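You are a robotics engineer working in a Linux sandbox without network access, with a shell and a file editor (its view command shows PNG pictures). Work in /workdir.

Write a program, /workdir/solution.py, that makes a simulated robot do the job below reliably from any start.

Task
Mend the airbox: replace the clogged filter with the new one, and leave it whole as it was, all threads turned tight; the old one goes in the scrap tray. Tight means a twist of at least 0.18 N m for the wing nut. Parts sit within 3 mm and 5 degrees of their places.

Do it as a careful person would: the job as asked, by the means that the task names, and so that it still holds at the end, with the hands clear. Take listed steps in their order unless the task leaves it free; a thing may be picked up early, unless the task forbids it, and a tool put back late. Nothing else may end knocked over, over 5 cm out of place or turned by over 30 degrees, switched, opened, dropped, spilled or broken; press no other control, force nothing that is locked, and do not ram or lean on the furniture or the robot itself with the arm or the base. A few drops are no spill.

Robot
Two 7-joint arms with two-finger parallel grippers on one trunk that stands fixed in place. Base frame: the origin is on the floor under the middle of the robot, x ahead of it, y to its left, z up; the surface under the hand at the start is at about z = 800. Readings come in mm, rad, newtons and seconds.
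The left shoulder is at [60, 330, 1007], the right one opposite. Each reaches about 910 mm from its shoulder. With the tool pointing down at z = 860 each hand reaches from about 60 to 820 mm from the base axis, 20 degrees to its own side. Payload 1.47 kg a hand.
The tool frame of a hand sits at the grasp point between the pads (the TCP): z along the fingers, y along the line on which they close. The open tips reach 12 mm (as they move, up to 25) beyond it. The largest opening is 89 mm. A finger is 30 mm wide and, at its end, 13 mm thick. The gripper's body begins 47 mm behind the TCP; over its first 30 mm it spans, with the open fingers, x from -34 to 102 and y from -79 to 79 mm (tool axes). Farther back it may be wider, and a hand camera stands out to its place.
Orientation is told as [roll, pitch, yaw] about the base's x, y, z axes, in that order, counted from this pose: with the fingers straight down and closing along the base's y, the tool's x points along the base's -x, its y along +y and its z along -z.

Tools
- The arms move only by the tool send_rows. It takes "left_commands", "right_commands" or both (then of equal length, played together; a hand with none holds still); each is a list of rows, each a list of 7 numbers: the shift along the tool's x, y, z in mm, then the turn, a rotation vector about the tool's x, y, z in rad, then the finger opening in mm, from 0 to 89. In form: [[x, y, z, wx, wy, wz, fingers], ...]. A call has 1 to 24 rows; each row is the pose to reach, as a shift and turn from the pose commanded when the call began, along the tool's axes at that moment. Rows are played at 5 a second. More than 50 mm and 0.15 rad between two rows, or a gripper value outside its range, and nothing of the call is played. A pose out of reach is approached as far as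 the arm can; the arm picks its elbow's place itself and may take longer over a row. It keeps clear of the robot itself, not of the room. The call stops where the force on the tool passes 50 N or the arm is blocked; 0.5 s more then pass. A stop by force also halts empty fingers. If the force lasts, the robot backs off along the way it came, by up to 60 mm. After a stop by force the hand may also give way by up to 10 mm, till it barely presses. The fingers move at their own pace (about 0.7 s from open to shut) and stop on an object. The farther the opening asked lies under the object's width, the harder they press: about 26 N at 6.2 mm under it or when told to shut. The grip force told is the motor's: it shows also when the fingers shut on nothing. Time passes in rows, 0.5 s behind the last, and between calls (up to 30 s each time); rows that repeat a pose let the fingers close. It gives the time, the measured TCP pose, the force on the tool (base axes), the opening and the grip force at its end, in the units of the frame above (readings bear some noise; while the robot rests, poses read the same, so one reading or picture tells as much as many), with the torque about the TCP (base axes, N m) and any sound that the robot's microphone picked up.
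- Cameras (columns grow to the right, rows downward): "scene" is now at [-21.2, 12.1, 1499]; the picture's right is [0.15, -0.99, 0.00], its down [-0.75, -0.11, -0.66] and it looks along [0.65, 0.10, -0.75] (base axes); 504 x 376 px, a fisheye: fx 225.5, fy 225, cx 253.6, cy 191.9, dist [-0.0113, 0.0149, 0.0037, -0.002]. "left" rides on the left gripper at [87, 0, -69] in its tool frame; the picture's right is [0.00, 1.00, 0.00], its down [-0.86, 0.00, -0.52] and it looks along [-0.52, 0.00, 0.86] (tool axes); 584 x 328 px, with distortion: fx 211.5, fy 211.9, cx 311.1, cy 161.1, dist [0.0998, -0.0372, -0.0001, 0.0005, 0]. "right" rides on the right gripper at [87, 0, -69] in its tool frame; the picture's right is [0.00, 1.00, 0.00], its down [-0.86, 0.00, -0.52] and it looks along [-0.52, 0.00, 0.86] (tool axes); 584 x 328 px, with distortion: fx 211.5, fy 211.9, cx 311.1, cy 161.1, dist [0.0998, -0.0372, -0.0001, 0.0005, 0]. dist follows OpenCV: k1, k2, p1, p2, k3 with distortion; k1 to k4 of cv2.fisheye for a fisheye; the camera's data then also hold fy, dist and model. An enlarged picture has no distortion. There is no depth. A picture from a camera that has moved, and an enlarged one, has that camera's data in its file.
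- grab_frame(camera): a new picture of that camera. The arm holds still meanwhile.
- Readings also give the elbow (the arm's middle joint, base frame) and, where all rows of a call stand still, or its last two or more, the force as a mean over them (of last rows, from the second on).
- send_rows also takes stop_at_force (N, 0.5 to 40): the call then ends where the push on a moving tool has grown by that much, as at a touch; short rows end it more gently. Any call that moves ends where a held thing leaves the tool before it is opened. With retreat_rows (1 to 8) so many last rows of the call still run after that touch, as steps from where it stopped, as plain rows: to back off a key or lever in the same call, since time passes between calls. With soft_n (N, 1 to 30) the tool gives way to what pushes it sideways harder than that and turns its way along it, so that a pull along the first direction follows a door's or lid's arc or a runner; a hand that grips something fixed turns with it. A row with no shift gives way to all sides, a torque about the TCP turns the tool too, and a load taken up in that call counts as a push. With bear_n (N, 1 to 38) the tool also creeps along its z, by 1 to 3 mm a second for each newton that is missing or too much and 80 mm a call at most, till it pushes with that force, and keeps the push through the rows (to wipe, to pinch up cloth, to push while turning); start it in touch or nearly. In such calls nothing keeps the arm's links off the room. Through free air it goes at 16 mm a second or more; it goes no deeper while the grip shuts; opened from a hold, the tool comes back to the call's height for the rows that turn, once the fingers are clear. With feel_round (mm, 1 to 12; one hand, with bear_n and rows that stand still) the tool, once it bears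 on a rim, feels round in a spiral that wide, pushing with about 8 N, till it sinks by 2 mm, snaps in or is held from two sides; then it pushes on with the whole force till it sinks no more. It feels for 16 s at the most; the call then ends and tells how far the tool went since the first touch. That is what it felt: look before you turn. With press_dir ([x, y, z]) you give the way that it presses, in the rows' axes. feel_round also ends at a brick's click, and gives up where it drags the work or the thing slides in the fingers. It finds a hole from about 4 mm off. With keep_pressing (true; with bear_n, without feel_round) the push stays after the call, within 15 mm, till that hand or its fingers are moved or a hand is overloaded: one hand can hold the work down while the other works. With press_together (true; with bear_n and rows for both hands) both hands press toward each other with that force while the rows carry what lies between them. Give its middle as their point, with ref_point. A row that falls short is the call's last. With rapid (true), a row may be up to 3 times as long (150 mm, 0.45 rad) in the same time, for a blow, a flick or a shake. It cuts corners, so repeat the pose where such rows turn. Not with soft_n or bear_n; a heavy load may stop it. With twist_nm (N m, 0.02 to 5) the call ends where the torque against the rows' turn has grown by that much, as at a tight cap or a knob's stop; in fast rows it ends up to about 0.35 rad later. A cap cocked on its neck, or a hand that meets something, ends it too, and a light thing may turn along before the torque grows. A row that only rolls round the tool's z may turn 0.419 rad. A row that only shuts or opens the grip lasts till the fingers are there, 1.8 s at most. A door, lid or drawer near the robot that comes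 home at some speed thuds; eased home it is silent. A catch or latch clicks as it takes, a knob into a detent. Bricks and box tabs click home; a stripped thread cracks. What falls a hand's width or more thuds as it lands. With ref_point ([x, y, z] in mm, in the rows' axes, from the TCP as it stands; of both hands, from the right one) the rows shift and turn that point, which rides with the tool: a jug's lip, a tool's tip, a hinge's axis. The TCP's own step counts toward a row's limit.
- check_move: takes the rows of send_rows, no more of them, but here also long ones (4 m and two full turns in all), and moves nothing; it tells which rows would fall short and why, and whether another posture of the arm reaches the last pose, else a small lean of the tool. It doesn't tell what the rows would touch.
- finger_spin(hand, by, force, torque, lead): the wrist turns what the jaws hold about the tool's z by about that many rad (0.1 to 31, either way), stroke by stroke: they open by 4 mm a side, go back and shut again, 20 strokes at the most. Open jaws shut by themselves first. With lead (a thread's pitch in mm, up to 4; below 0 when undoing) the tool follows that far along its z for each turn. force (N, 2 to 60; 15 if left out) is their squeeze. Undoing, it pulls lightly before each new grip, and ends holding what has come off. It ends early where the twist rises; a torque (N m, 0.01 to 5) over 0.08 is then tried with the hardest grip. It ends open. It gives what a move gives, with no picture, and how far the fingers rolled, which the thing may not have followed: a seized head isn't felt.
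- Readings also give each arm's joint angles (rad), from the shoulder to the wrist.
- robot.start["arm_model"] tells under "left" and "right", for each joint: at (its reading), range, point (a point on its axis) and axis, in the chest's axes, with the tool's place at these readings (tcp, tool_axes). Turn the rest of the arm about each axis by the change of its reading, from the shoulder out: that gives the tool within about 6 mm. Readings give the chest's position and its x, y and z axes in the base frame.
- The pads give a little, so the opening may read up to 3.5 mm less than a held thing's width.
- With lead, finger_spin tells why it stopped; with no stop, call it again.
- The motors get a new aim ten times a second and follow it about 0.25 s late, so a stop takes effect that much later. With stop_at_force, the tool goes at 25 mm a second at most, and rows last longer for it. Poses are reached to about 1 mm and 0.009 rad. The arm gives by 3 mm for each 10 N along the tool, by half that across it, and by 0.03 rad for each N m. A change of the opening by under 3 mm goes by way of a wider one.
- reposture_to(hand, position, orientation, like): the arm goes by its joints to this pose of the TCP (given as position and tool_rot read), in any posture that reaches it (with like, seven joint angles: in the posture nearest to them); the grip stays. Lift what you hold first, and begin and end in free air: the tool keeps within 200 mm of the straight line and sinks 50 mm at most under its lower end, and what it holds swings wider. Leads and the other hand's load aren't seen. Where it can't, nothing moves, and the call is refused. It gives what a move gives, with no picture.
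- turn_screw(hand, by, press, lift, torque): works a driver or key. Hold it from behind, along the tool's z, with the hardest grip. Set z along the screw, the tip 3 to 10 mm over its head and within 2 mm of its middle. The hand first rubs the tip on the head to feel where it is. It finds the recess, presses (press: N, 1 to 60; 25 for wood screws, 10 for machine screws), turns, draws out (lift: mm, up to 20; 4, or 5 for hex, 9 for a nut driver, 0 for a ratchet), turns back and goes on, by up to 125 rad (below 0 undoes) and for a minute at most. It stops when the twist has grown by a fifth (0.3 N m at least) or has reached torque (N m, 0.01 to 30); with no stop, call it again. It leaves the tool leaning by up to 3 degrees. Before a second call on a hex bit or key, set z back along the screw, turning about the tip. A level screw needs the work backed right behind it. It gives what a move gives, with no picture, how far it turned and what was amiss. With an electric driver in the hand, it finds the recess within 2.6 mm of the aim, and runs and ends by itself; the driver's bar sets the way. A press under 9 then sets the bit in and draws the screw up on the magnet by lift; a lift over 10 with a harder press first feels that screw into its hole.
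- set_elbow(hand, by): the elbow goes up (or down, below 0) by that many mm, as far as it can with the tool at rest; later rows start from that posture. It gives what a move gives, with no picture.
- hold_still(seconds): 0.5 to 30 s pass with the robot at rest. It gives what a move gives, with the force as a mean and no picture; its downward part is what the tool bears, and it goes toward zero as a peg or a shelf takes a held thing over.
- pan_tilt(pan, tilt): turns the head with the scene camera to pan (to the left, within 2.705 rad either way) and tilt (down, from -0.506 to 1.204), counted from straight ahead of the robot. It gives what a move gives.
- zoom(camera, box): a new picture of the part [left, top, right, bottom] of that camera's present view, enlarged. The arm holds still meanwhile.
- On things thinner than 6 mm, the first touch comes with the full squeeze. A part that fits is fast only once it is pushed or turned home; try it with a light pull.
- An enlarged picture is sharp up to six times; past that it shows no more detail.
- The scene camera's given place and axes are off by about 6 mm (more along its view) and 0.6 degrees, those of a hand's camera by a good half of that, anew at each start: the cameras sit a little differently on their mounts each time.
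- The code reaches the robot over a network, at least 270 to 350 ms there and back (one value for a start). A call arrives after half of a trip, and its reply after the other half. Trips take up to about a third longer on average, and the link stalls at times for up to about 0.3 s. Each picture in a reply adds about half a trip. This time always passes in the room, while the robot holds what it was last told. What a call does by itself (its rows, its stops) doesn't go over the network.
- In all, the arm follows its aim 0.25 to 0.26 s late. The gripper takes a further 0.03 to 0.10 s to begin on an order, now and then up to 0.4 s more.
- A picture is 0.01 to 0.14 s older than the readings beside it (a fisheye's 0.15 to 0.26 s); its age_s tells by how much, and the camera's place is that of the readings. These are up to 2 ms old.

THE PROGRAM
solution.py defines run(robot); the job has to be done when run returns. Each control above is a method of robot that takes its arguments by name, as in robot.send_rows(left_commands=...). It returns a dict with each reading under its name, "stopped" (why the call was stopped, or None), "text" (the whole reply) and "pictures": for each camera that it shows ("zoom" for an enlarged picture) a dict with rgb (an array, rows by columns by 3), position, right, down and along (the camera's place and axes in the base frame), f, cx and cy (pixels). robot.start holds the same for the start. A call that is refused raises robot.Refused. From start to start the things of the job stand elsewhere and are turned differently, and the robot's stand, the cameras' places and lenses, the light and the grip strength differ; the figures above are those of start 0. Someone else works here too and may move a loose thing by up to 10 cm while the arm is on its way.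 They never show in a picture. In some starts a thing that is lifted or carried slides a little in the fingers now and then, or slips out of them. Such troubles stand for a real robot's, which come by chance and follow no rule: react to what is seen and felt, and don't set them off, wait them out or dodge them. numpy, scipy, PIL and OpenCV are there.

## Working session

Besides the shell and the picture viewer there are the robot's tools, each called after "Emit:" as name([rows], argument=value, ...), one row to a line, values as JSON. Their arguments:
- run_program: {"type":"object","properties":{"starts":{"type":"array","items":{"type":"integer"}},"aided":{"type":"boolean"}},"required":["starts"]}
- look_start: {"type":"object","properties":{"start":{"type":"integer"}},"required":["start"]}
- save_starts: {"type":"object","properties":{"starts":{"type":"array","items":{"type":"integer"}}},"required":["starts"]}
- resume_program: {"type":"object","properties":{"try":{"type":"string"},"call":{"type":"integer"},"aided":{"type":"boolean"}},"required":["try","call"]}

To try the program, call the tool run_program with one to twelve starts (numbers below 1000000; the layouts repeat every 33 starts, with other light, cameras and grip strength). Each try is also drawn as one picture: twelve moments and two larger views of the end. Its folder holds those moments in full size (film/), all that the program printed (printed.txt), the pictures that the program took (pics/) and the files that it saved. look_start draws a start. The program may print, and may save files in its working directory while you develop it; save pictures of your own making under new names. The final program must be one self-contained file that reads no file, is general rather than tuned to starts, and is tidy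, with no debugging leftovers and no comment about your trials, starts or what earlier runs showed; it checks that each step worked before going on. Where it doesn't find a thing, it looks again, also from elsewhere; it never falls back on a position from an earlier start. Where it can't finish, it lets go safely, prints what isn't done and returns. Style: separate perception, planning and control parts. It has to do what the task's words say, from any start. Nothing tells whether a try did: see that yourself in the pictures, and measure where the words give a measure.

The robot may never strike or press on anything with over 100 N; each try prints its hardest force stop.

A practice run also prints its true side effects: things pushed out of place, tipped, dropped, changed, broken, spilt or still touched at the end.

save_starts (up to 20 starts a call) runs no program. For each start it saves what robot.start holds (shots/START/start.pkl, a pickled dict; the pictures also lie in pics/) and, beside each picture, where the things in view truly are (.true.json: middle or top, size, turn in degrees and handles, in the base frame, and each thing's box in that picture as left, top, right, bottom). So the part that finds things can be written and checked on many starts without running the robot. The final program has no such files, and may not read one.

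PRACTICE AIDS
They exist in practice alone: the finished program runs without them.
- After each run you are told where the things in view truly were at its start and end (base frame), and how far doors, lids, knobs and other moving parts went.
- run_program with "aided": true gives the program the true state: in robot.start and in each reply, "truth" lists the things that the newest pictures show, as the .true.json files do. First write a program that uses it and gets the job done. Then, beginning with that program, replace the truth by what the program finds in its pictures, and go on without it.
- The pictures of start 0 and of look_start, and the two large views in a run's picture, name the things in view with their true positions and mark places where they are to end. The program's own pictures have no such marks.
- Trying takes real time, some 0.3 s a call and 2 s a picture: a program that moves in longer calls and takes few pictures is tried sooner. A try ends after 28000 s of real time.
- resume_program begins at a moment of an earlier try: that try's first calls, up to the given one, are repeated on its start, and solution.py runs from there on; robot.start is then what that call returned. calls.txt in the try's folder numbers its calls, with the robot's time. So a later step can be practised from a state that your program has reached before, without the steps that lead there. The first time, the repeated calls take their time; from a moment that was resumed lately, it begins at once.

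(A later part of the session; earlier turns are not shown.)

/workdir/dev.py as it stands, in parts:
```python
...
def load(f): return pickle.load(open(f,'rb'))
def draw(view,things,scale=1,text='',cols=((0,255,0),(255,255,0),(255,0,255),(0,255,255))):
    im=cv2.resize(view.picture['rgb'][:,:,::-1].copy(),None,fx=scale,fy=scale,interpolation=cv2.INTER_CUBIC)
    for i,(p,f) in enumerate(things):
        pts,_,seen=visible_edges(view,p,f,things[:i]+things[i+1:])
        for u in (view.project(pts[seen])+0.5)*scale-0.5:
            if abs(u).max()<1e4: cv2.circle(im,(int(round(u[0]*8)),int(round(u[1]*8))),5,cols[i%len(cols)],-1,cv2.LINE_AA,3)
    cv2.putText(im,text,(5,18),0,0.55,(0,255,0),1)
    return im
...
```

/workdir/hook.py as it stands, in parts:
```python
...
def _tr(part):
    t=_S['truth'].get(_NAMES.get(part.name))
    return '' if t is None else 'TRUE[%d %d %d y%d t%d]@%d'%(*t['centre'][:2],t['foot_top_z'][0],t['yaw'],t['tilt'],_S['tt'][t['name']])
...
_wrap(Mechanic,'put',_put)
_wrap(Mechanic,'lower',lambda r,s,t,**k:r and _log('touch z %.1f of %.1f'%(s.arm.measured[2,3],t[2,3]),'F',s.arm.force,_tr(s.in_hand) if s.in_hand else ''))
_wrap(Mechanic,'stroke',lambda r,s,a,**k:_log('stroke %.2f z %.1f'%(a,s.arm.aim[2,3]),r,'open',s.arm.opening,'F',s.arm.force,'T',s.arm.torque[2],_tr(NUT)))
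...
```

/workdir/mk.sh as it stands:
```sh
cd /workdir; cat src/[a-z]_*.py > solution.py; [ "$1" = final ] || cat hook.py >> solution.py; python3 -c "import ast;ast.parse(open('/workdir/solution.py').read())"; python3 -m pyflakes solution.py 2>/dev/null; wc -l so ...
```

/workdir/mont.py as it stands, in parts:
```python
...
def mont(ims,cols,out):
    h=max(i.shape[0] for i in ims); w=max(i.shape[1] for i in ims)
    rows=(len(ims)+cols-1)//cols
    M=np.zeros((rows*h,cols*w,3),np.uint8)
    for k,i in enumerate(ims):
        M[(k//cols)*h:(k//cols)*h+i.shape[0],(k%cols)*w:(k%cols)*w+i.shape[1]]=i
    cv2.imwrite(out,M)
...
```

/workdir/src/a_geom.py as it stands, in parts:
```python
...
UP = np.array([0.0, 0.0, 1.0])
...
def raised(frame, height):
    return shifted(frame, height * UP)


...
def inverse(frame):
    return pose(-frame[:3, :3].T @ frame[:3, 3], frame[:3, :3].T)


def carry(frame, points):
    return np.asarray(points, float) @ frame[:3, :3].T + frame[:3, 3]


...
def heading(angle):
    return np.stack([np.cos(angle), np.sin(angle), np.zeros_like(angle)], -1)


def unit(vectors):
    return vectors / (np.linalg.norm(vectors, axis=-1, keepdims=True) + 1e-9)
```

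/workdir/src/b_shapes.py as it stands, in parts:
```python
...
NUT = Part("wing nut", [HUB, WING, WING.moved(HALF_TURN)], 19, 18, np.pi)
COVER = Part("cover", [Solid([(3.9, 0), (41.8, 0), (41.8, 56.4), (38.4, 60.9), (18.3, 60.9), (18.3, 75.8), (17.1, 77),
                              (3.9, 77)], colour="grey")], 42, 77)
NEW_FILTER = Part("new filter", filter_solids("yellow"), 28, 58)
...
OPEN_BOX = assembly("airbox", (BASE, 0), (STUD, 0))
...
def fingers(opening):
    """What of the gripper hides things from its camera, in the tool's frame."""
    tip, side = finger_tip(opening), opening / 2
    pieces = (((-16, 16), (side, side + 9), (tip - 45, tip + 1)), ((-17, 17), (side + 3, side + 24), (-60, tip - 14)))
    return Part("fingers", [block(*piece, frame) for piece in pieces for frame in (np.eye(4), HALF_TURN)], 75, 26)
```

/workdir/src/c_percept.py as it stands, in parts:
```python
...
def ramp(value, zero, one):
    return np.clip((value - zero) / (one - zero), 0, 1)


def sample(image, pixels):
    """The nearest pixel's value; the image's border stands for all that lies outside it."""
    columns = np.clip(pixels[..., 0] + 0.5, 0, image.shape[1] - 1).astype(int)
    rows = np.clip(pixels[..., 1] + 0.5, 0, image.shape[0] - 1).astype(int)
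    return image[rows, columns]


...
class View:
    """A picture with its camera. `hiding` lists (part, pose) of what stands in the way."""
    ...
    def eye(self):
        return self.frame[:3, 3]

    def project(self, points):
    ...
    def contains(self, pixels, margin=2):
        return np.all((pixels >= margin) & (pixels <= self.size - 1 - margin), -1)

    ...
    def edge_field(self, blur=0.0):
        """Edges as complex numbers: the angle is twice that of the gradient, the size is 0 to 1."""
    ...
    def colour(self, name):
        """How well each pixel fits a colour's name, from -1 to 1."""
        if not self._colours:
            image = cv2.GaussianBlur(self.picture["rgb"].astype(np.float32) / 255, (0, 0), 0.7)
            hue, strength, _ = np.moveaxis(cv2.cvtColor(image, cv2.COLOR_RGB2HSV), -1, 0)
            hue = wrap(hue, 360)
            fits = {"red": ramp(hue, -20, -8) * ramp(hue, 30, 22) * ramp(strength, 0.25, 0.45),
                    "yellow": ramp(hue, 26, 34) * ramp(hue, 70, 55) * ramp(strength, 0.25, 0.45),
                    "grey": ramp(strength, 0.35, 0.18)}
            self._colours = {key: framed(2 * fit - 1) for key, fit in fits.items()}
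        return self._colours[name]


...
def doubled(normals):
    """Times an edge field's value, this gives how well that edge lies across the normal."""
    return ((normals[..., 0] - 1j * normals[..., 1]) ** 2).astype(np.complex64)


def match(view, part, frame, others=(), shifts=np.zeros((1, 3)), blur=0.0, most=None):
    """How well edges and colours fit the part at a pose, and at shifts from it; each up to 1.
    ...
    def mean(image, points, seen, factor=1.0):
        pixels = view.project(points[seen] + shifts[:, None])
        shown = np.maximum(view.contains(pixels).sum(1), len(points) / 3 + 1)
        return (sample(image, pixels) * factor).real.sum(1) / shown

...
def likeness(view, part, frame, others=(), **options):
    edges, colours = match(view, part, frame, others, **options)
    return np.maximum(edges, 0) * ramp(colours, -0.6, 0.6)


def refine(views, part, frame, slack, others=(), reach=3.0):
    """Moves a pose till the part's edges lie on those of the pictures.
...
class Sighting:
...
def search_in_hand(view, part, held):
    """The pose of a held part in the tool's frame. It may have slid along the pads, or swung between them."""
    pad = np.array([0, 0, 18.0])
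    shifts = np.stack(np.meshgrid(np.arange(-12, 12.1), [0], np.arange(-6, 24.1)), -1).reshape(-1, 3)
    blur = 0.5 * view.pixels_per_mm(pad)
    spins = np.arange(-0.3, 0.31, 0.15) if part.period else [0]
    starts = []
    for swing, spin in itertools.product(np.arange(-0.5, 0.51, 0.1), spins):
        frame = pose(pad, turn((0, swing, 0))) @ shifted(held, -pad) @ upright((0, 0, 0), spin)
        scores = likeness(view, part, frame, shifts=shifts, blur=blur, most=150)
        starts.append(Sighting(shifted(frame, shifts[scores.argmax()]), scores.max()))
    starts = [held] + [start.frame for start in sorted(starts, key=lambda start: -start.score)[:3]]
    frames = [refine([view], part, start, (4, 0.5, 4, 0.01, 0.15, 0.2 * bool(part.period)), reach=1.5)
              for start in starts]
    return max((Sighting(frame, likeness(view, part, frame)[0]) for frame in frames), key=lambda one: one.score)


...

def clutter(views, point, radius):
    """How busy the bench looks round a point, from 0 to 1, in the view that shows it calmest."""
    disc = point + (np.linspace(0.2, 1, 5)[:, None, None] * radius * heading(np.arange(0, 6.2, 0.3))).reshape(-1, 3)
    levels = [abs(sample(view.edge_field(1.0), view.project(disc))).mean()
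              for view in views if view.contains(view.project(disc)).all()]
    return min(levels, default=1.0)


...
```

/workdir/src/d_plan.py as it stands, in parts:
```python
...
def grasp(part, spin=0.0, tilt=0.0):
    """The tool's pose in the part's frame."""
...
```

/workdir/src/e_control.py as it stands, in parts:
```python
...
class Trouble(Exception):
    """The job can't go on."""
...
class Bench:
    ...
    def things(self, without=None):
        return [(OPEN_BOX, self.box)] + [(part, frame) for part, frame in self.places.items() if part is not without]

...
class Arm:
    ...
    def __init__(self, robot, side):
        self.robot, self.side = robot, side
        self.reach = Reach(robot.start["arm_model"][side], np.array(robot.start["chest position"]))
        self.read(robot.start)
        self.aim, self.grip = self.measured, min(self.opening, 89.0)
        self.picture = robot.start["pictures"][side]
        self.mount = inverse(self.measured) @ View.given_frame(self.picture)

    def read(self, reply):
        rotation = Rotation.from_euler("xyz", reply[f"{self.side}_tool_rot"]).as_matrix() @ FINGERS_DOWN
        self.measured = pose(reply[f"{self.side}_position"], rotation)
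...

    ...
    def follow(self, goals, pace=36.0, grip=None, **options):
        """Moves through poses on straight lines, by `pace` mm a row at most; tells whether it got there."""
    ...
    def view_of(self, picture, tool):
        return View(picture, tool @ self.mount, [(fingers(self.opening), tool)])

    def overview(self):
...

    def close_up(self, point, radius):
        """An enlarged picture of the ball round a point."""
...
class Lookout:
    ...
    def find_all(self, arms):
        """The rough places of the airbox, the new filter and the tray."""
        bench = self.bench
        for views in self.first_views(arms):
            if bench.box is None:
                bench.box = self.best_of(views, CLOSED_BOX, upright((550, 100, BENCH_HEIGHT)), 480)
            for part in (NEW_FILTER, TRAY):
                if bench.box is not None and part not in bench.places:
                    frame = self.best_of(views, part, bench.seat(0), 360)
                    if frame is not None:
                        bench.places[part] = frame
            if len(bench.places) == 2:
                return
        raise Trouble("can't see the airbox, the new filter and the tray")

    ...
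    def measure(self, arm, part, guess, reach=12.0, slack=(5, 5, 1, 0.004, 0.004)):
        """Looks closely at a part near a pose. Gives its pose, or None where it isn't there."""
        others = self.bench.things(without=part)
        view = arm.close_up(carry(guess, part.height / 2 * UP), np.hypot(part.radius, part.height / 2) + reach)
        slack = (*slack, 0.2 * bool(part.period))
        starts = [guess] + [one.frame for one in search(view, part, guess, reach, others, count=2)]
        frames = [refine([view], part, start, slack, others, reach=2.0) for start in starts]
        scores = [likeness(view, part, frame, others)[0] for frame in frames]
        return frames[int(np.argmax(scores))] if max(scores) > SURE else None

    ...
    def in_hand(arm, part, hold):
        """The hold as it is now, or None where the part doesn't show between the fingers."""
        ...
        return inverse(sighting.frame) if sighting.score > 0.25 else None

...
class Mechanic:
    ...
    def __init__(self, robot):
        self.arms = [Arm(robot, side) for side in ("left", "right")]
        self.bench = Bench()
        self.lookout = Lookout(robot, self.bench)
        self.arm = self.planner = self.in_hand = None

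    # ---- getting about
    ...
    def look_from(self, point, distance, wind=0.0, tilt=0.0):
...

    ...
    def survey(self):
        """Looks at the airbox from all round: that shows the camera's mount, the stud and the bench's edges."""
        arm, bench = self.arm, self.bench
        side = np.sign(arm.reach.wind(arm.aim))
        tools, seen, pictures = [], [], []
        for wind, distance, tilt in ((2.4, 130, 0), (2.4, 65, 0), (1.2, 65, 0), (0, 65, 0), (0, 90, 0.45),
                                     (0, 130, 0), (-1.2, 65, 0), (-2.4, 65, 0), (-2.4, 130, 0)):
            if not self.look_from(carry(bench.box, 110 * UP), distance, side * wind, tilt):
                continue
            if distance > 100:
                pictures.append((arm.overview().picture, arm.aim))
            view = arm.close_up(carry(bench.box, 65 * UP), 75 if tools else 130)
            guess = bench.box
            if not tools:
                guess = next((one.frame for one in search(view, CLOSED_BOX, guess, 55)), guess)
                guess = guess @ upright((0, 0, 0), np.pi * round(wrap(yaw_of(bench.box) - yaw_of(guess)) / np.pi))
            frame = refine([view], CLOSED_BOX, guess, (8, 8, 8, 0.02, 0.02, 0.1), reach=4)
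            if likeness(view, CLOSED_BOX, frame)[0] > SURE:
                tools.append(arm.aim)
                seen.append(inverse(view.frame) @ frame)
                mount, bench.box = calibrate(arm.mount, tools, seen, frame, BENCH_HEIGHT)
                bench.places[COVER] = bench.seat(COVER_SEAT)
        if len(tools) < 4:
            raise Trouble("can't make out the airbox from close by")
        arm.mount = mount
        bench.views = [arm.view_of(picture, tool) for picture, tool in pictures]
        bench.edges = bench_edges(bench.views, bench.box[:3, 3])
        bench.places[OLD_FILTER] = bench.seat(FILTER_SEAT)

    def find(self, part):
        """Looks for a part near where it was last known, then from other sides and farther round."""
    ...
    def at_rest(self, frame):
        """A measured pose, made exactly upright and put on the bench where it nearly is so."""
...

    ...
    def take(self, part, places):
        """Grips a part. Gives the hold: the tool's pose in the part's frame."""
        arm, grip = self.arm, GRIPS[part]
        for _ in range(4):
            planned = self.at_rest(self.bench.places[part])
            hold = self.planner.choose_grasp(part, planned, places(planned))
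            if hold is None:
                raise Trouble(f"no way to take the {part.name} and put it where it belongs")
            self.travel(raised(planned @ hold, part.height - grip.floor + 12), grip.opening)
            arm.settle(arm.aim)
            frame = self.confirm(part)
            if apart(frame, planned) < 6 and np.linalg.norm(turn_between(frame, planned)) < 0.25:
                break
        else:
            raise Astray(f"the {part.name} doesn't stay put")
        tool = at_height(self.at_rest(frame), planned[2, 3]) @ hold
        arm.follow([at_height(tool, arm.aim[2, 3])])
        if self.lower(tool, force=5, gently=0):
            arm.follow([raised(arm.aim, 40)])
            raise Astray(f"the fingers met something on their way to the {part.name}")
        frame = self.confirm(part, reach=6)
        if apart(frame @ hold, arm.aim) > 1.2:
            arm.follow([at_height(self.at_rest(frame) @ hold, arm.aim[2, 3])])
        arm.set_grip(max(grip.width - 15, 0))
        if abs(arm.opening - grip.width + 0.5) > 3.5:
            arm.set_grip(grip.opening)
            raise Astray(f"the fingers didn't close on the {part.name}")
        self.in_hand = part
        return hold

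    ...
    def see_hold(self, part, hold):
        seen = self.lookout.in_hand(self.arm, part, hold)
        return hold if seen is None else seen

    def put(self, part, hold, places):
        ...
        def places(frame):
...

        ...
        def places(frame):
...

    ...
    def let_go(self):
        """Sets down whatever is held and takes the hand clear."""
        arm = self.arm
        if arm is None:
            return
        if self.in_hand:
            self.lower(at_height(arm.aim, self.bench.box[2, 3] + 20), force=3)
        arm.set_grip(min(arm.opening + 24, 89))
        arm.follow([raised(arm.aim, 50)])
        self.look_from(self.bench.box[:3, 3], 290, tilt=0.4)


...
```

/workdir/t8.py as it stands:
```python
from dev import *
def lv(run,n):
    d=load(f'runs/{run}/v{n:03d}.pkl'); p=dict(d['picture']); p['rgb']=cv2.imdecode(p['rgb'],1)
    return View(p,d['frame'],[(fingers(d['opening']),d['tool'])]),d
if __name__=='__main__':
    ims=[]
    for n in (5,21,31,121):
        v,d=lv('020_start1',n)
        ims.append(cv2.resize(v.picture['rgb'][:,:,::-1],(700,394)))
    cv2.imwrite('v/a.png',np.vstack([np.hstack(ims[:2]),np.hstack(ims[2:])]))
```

View /workdir/v/a.png

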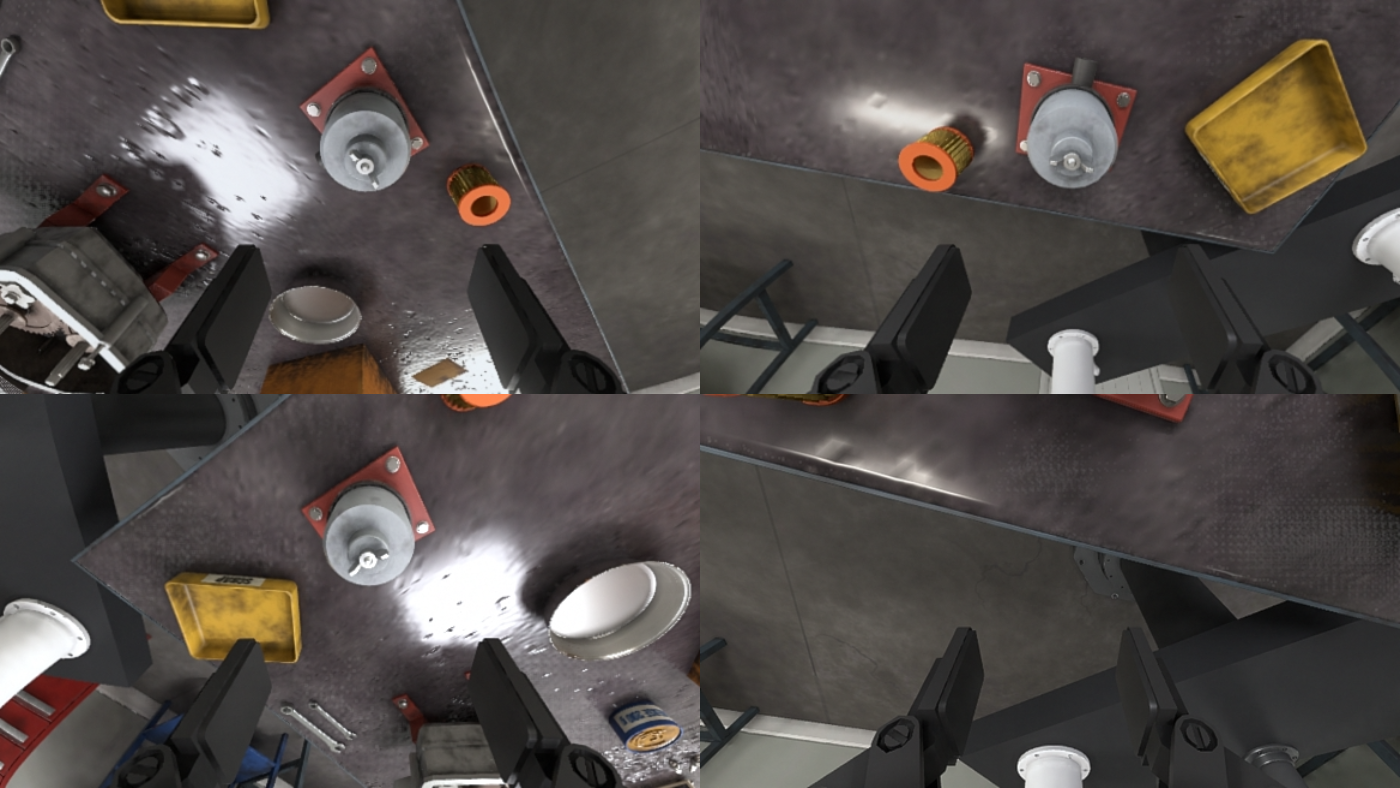

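```bash
cd /workdir && ls -la --time-style=full-iso runs/020_start0 | head -8; cat > t9.py <<'E'
from t8 import *
def allv(run):
    out=[]
    for f in sorted(glob.glob(f'runs/{run}/v*.pkl')):
        v,d=lv(run,int(f[-7:-4])); out.append((int(f[-7:-4]),v,d))
    return out
def ortho(v,c,R=300,s=1.5):
    g=np.arange(-R,R,s); P=c+np.stack(np.meshgrid(g,-g,[0]),-1)[:,:,0]
    u=v.project(P).astype(np.float32)
    im=cv2.remap(v.picture['rgb'],u[...,0],u[...,1],cv2.INTER_LINEAR)
    return im,v.contains(u)
if __name__=='__main__':
  rows=[]
  for run in('020_start0','020_start1'):
    A=allv(run); box=A[-1][2]['box']; c=box[:3,3]
    W=[(n,v,d) for n,v,d in A if v.picture.get('model') and n<33]
    ims=[ortho(v,c)[0][:,:,::-1] for n,v,d in W]
    rows.append(np.hstack(ims))
    angles,distances=np.radians(np.arange(0,360,1.5)),np.arange(85,330,3.0)
    outward,along=heading(angles),heading(angles+np.pi/2)[:,None,None]
    points=c+outward[:,None,None]*distances[:,None,None]+along*np.arange(-155,160,10.0)[:,None]
    S=[]
    for n,v,d in W:
        px=v.project(points); nm=unit((v.project(points+along)-px)[...,::-1]*[1,-1])
        r=(sample(v.edge_field(1.0),px)*doubled(nm)).real
        S.append(maximum_filter(r.mean(-1),(3,3),mode=('wrap','nearest')))
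    S=np.mean(S,0)
    pk=(S==maximum_filter(S,(13,9),mode=('wrap','nearest')))
    print(run,sorted({(round(float(S[i,j]),2),round(np.degrees(angles[i])/6)*6,int(distances[j])//12*12) for i,j in zip(*np.nonzero(pk))},reverse=True)[:8])
  cv2.imwrite('v/a.png',np.vstack(rows))
E
python3 t9.py
```

```text
total 14224
drwxr-xr-x  4 agent agent    4096 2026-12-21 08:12:59.750734273 +0000 .
drwxr-xr-x 22 agent agent    4096 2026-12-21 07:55:52.070734273 +0000 ..
-rw-r--r--  1 agent agent    5695 1970-01-01 00:00:00.000000000 +0000 calls.txt
drwxr-xr-x  2 agent agent    4096 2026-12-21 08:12:59.598734273 +0000 film
-rw-r--r--  1 agent agent 1367929 1970-01-01 00:00:00.000000000 +0000 film.png
drwxr-xr-x  2 agent agent    4096 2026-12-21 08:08:57.130933720 +0000 pics
-rw-r--r--  1 agent agent   10991 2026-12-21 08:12:20.798734273 +0000 printed.txt
020_start0 [(0.56, 132, 132), (0.33, 222, 108), (0.28, 342, 216), (0.28, 222, 288), (0.27, 336, 288), (0.24, 324, 216), (0.24, 324, 204), (0.21, 144, 96)]
020_start1 [(0.51, 138, 132), (0.51, 132, 132), (0.26, 300, 228), (0.23, 330, 264), (0.23, 192, 96), (0.23, 192, 84), (0.22, 342, 288), (0.22, 336, 288)]
```

View /workdir/v/a.png

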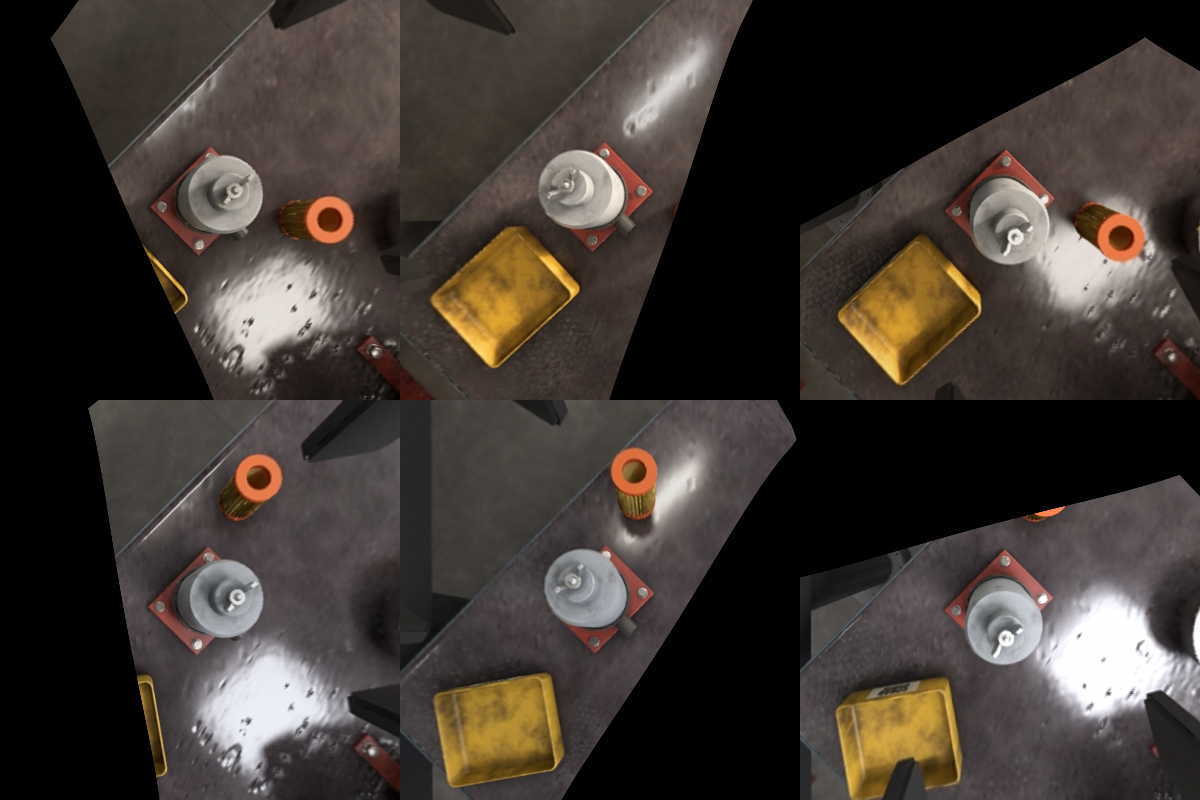

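```bash
cd /workdir && cat > t10.py <<'E'
from t9 import *
ims=[]
for run,n,p in [('020_start0',90,NUT),('020_start0',198,NUT),('020_start0',204,NUT),('020_start0',209,NUT),('020_start1',94,NUT),('020_start0',221,NUT)]:
    v,d=lv(run,n); print(v.picture['rgb'].shape, v.focal)
    im=v.picture['rgb'][:,:,::-1]
    ims.append(cv2.resize(im,(480,480)))
mont(ims,3,'v/a.png')
E
python3 t10.py
```

```text
(327, 584, 3) [462.5 462.5]
(327, 584, 3) [462.5 462.5]
(327, 584, 3) [462.9 462.9]
(327, 584, 3) [462.9 462.9]
(327, 584, 3) [471.1 471.1]
(327, 584, 3) [642.4 642.4]
```

View /workdir/v/a.png

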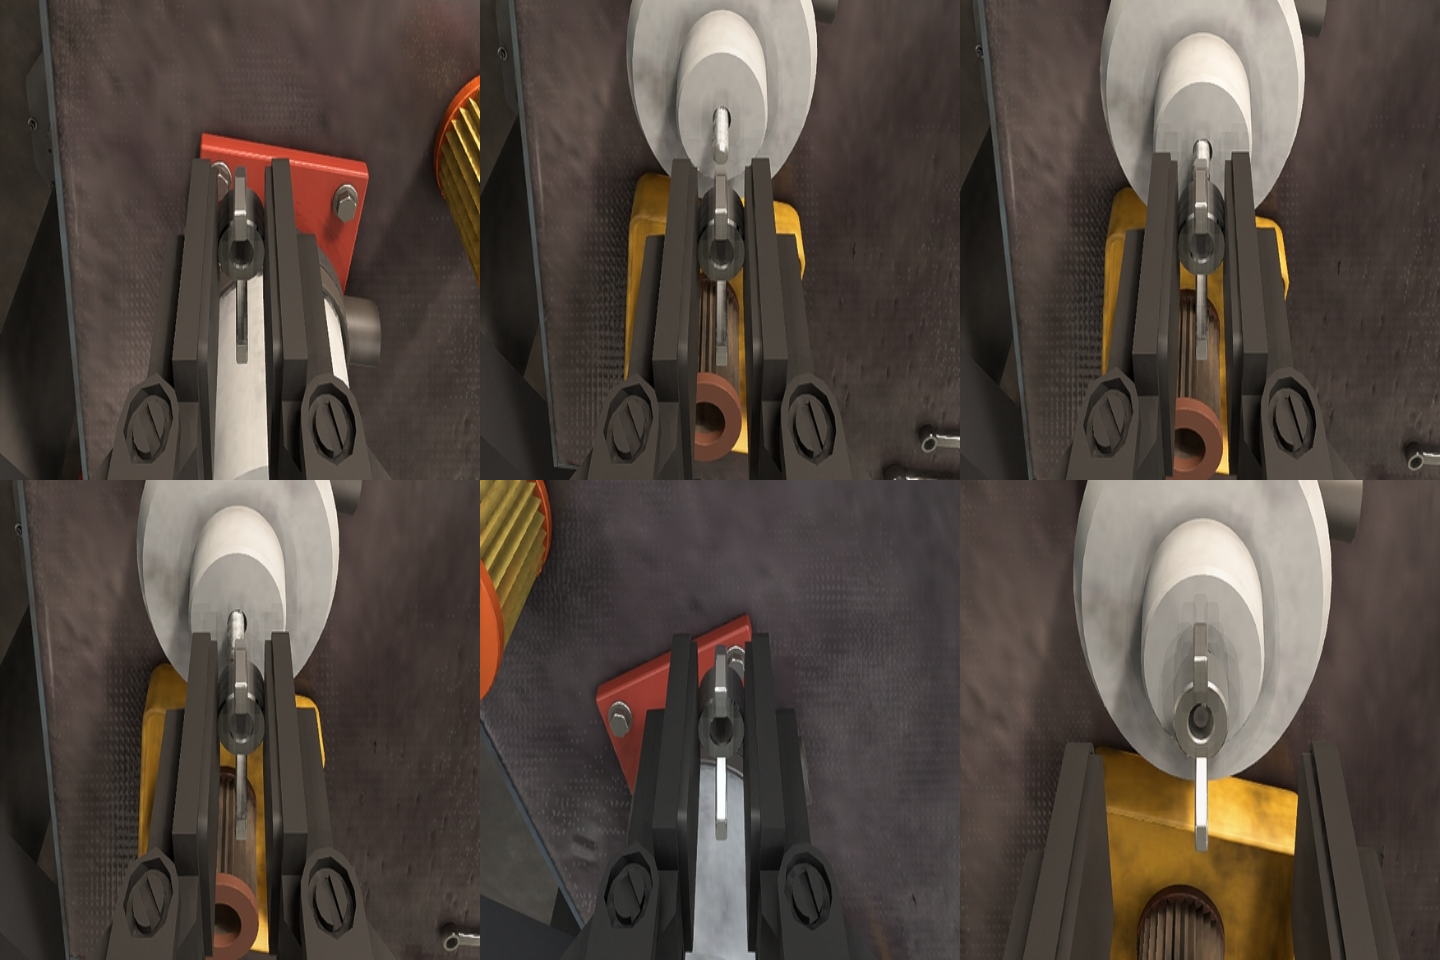

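```bash
cd /workdir && cat > t10.py <<'E'
from t9 import *
ims=[]
for run,n,p in [('020_start0',90,NUT),('020_start0',198,NUT),('020_start1',94,NUT)]:
    v,d=lv(run,n)
    v=View(v.picture,inverse(d['tool'])@d['frame'],[(fingers(d['opening']),np.eye(4))])
    held=inverse(grasp(NUT))
    s=search_in_hand(v,NUT,held)
    f0=refine([v],NUT,held,(4, 0.5, 4, 0.01, 0.15, 0.2),reach=1.5)
    print(held[:3,3],likeness(v,NUT,held),f0[:3,3],likeness(v,NUT,f0),s.frame[:3,3],s.score)
    for f in (held,f0,s.frame):
        im=draw(v,[(NUT,f)],3); c=(v.project(carry(held,9*UP))*3).astype(int)
        ims.append(im[c[1]-280:c[1]+280,c[0]-90:c[0]+90])
mont(ims,9,'v/a.png')
E
python3 t10.py
```

```text
[ 0.    0.   26.98] [0.263] [-0.547  0.141 26.365] [0.561] [-0.547  0.141 26.365] 0.5614619566285552
[ 0.    0.   26.98] [0.313] [-0.381  0.103 26.206] [0.515] [-0.717  0.107 26.515] 0.5330350335269051
[ 0.    0.   26.98] [0.405] [-1.257 -0.078 27.427] [0.574] [-3.407 -0.106 29.422] 0.5884332859769781
```

View /workdir/v/a.png

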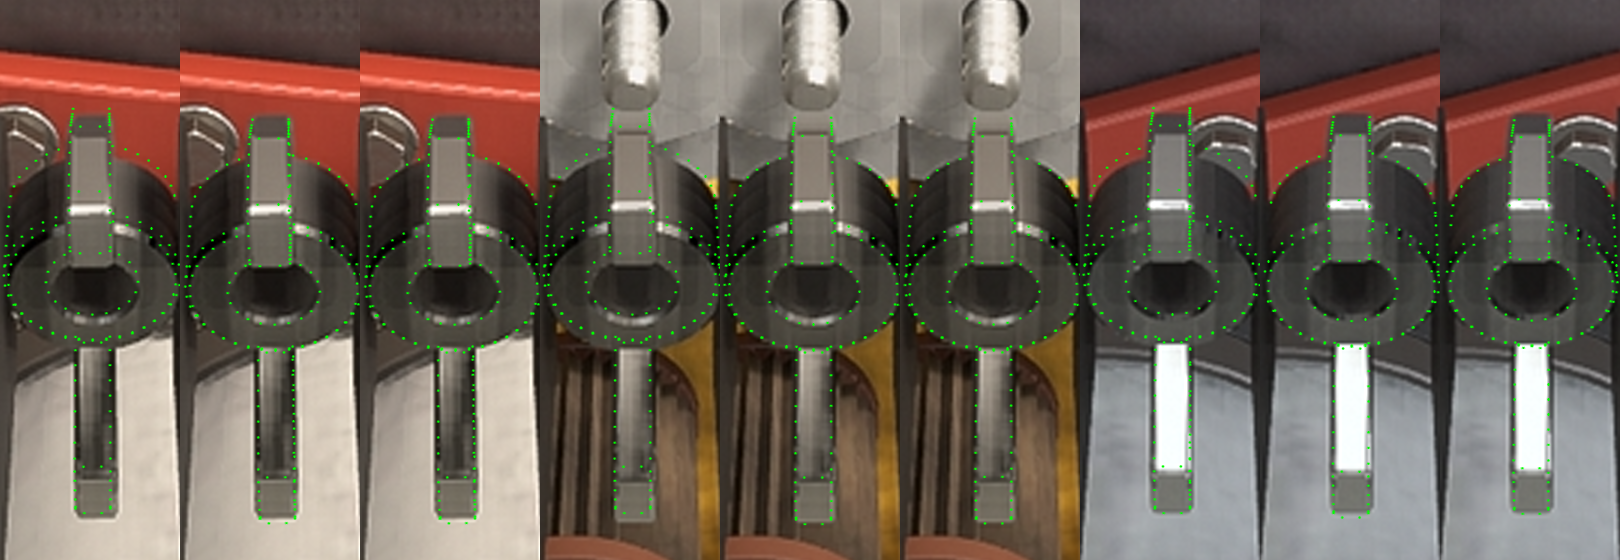

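```bash
cd /workdir && python3 - <<'E'
import re
def sub(f,a,b,n=1):
    s=open(f).read(); assert s.count(a)>=1,(f,a); open(f,'w').write(s.replace(a,b) if n==0 else s.replace(a,b,n))
P='src/c_percept.py'; C='src/e_control.py'
s=open(P).read()
i=s.index('    starts = [held] + [start.frame'); j=s.index('def clutter')
s=s[:i]+'''    slack = np.array([0.8, 0.5, 0.8, 0.01, 0.1, 0.2 * bool(part.period)])
    frames = [(held, 0.0), (refine([view], part, held, slack, reach=1.5), 0.05)]
    frames += [(refine([view], part, start.frame, slack * (2, 1, 4, 1, 1.5, 1), reach=1.5), 0.13)
               for start in sorted(starts, key=lambda start: -start.score)[:3]]
    return max((Sighting(frame, likeness(view, part, frame)[0] - doubt) for frame, doubt in frames),
               key=lambda one: one.score)


def bench_edges(views, centre):
    """Long straight edges in the bench's plane, as (outward direction, distance from the centre).

    The bench ends somewhere, so the clearest line always counts.
    """
    angles, distances = np.radians(np.arange(0, 360, 1.5)), np.arange(85, 400, 3.0)
    outward, along = heading(angles), heading(angles + np.pi / 2)[:, None, None]
    points = centre + outward[:, None, None] * distances[:, None, None] + along * np.arange(-195, 200, 10.0)[:, None]
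    support = shown = 0
    for view in views:
        pixels = view.project(points)
        normals = unit((view.project(points + along) - pixels)[..., ::-1] * [1, -1])
        response = (sample(view.edge_field(1.0), pixels) * doubled(normals)).real.sum(-1)
        support = support + maximum_filter(response, (1, 3))
        shown = shown + view.contains(pixels).sum(-1)
    strength = support / (shown + points.shape[2])
    peaks = (strength > 0.7 * strength.max()) & (strength == maximum_filter(strength, (13, 7), mode=("wrap", "nearest")))
    return [(outward[row], distances[column]) for row, column in zip(*np.nonzero(peaks))]


'''+s[j:]
open(P,'w').write(s)
sub(P,'hue, strength, _ = np','hue, strength, value = np')
sub(P,'"grey": ramp(strength, 0.35, 0.18)}','"grey": ramp(strength, 0.35, 0.18), "pale": ramp(strength, 0.35, 0.18) * ramp(value, 0.2, 0.4)}')
sub('src/b_shapes.py','(3.9, 77)], colour="grey")','(3.9, 77)], colour="pale")')
sub(C,'''            if distance > 100:
                pictures.append((arm.overview().picture, arm.aim))
''','''            pictures.append((arm.overview().picture, arm.aim))
''')
sub(C,'''        self.aim, self.grip = self.measured, min(self.opening, 89.0)
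''','''        self.aim, self.grip = self.measured, min(self.opening, 89.0)
        self.load = None        # (part, hold) while the fingers carry something
''')
sub(C,'''        return View(picture, tool @ self.mount, [(fingers(self.opening), tool)])
''','''        return View(picture, tool @ self.mount, [(fingers(self.opening), tool)])
''')
sub(C,'''        others = self.bench.things(without=part)
        view = arm.close_up(carry(guess''','''        others = self.bench.things(without=part)
        if arm.load:
            others.append((arm.load[0], arm.aim @ inverse(arm.load[1])))
        view = arm.close_up(carry(guess''')
sub(C,'self.arm = self.planner = self.in_hand = None','self.arm = self.planner = None')
sub(C,'''                self.in_hand = None
                self.find(part)''','''                self.arm.load = None
                self.find(part)''')
sub(C,'        self.in_hand = part\n','        arm.load = part, hold\n')
sub(C,'''        seen = self.lookout.in_hand(self.arm, part, hold)
        return hold if seen is None else seen''','''        seen = self.lookout.in_hand(self.arm, part, hold)
        self.arm.load = part, hold if seen is None else seen
        return self.arm.load[1]''')
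sub(C,'''        self.in_hand = None
        arm.follow([raised(arm.aim, part.height''','''        arm.load = None
        arm.follow([raised(arm.aim, part.height''')
sub(C,'if self.in_hand:','if arm.load:')
sub(C,'''            if frame is not None:
                bench.places[part] = self.at_rest(frame)
                return
        raise Trouble(f"can't find''','''            if frame is not None and self.look_from(carry(frame, part.height / 2 * UP), 100 + part.radius, 0.5):
                frame = self.lookout.measure(arm, part, frame, slack=(9, 9, 6, 0.05, 0.05))
            if frame is not None:
                bench.places[part] = self.at_rest(frame)
                return
        raise Trouble(f"can't find''')
sub('hook.py',"_tr(s.in_hand) if s.in_hand else ''","_tr(s.arm.load[0]) if s.arm.load else ''")
E
cat > t11.py <<'E'
from t9 import *
for run in('020_start0','020_start1'):
    A=allv(run); box=A[-1][2]['box']; c=box[:3,3]
    W=[v for n,v,d in A if v.picture.get('model') and n<33]
    t=time.time(); print([(round(np.degrees(np.arctan2(o[1],o[0]))),int(d)) for o,d in bench_edges(W,c)],time.time()-t)
    for n,v,d in A:
        pl=dict(d['things'])
        if n in (101,105,109,129,172,176,187,122) and 'cover' in pl:
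            f=refine([v],COVER,pl['cover'],(5,5,1,.004,.004,0),[(OPEN_BOX,box)]); print(n,match(v,COVER,f,[(OPEN_BOX,box)]))
E
python3 t11.py; bash mk.sh
```

```text
[(135, 139)] 3.3890182971954346
101 (array([0.777]), array([0.926]))
105 (array([0.717]), array([0.853]))
122 (array([0.077]), array([-0.813]))
129 (array([0.738]), array([0.846]))
172 (array([0.751]), array([0.859]))
176 (array([0.729]), array([0.722]))
187 (array([0.786]), array([0.905]))
[(135, 139)] 2.3871748447418213
101 (array([0.]), array([0.]))
105 (array([0.617]), array([0.983]))
109 (array([0.622]), array([1.]))
1481 solution.py
```

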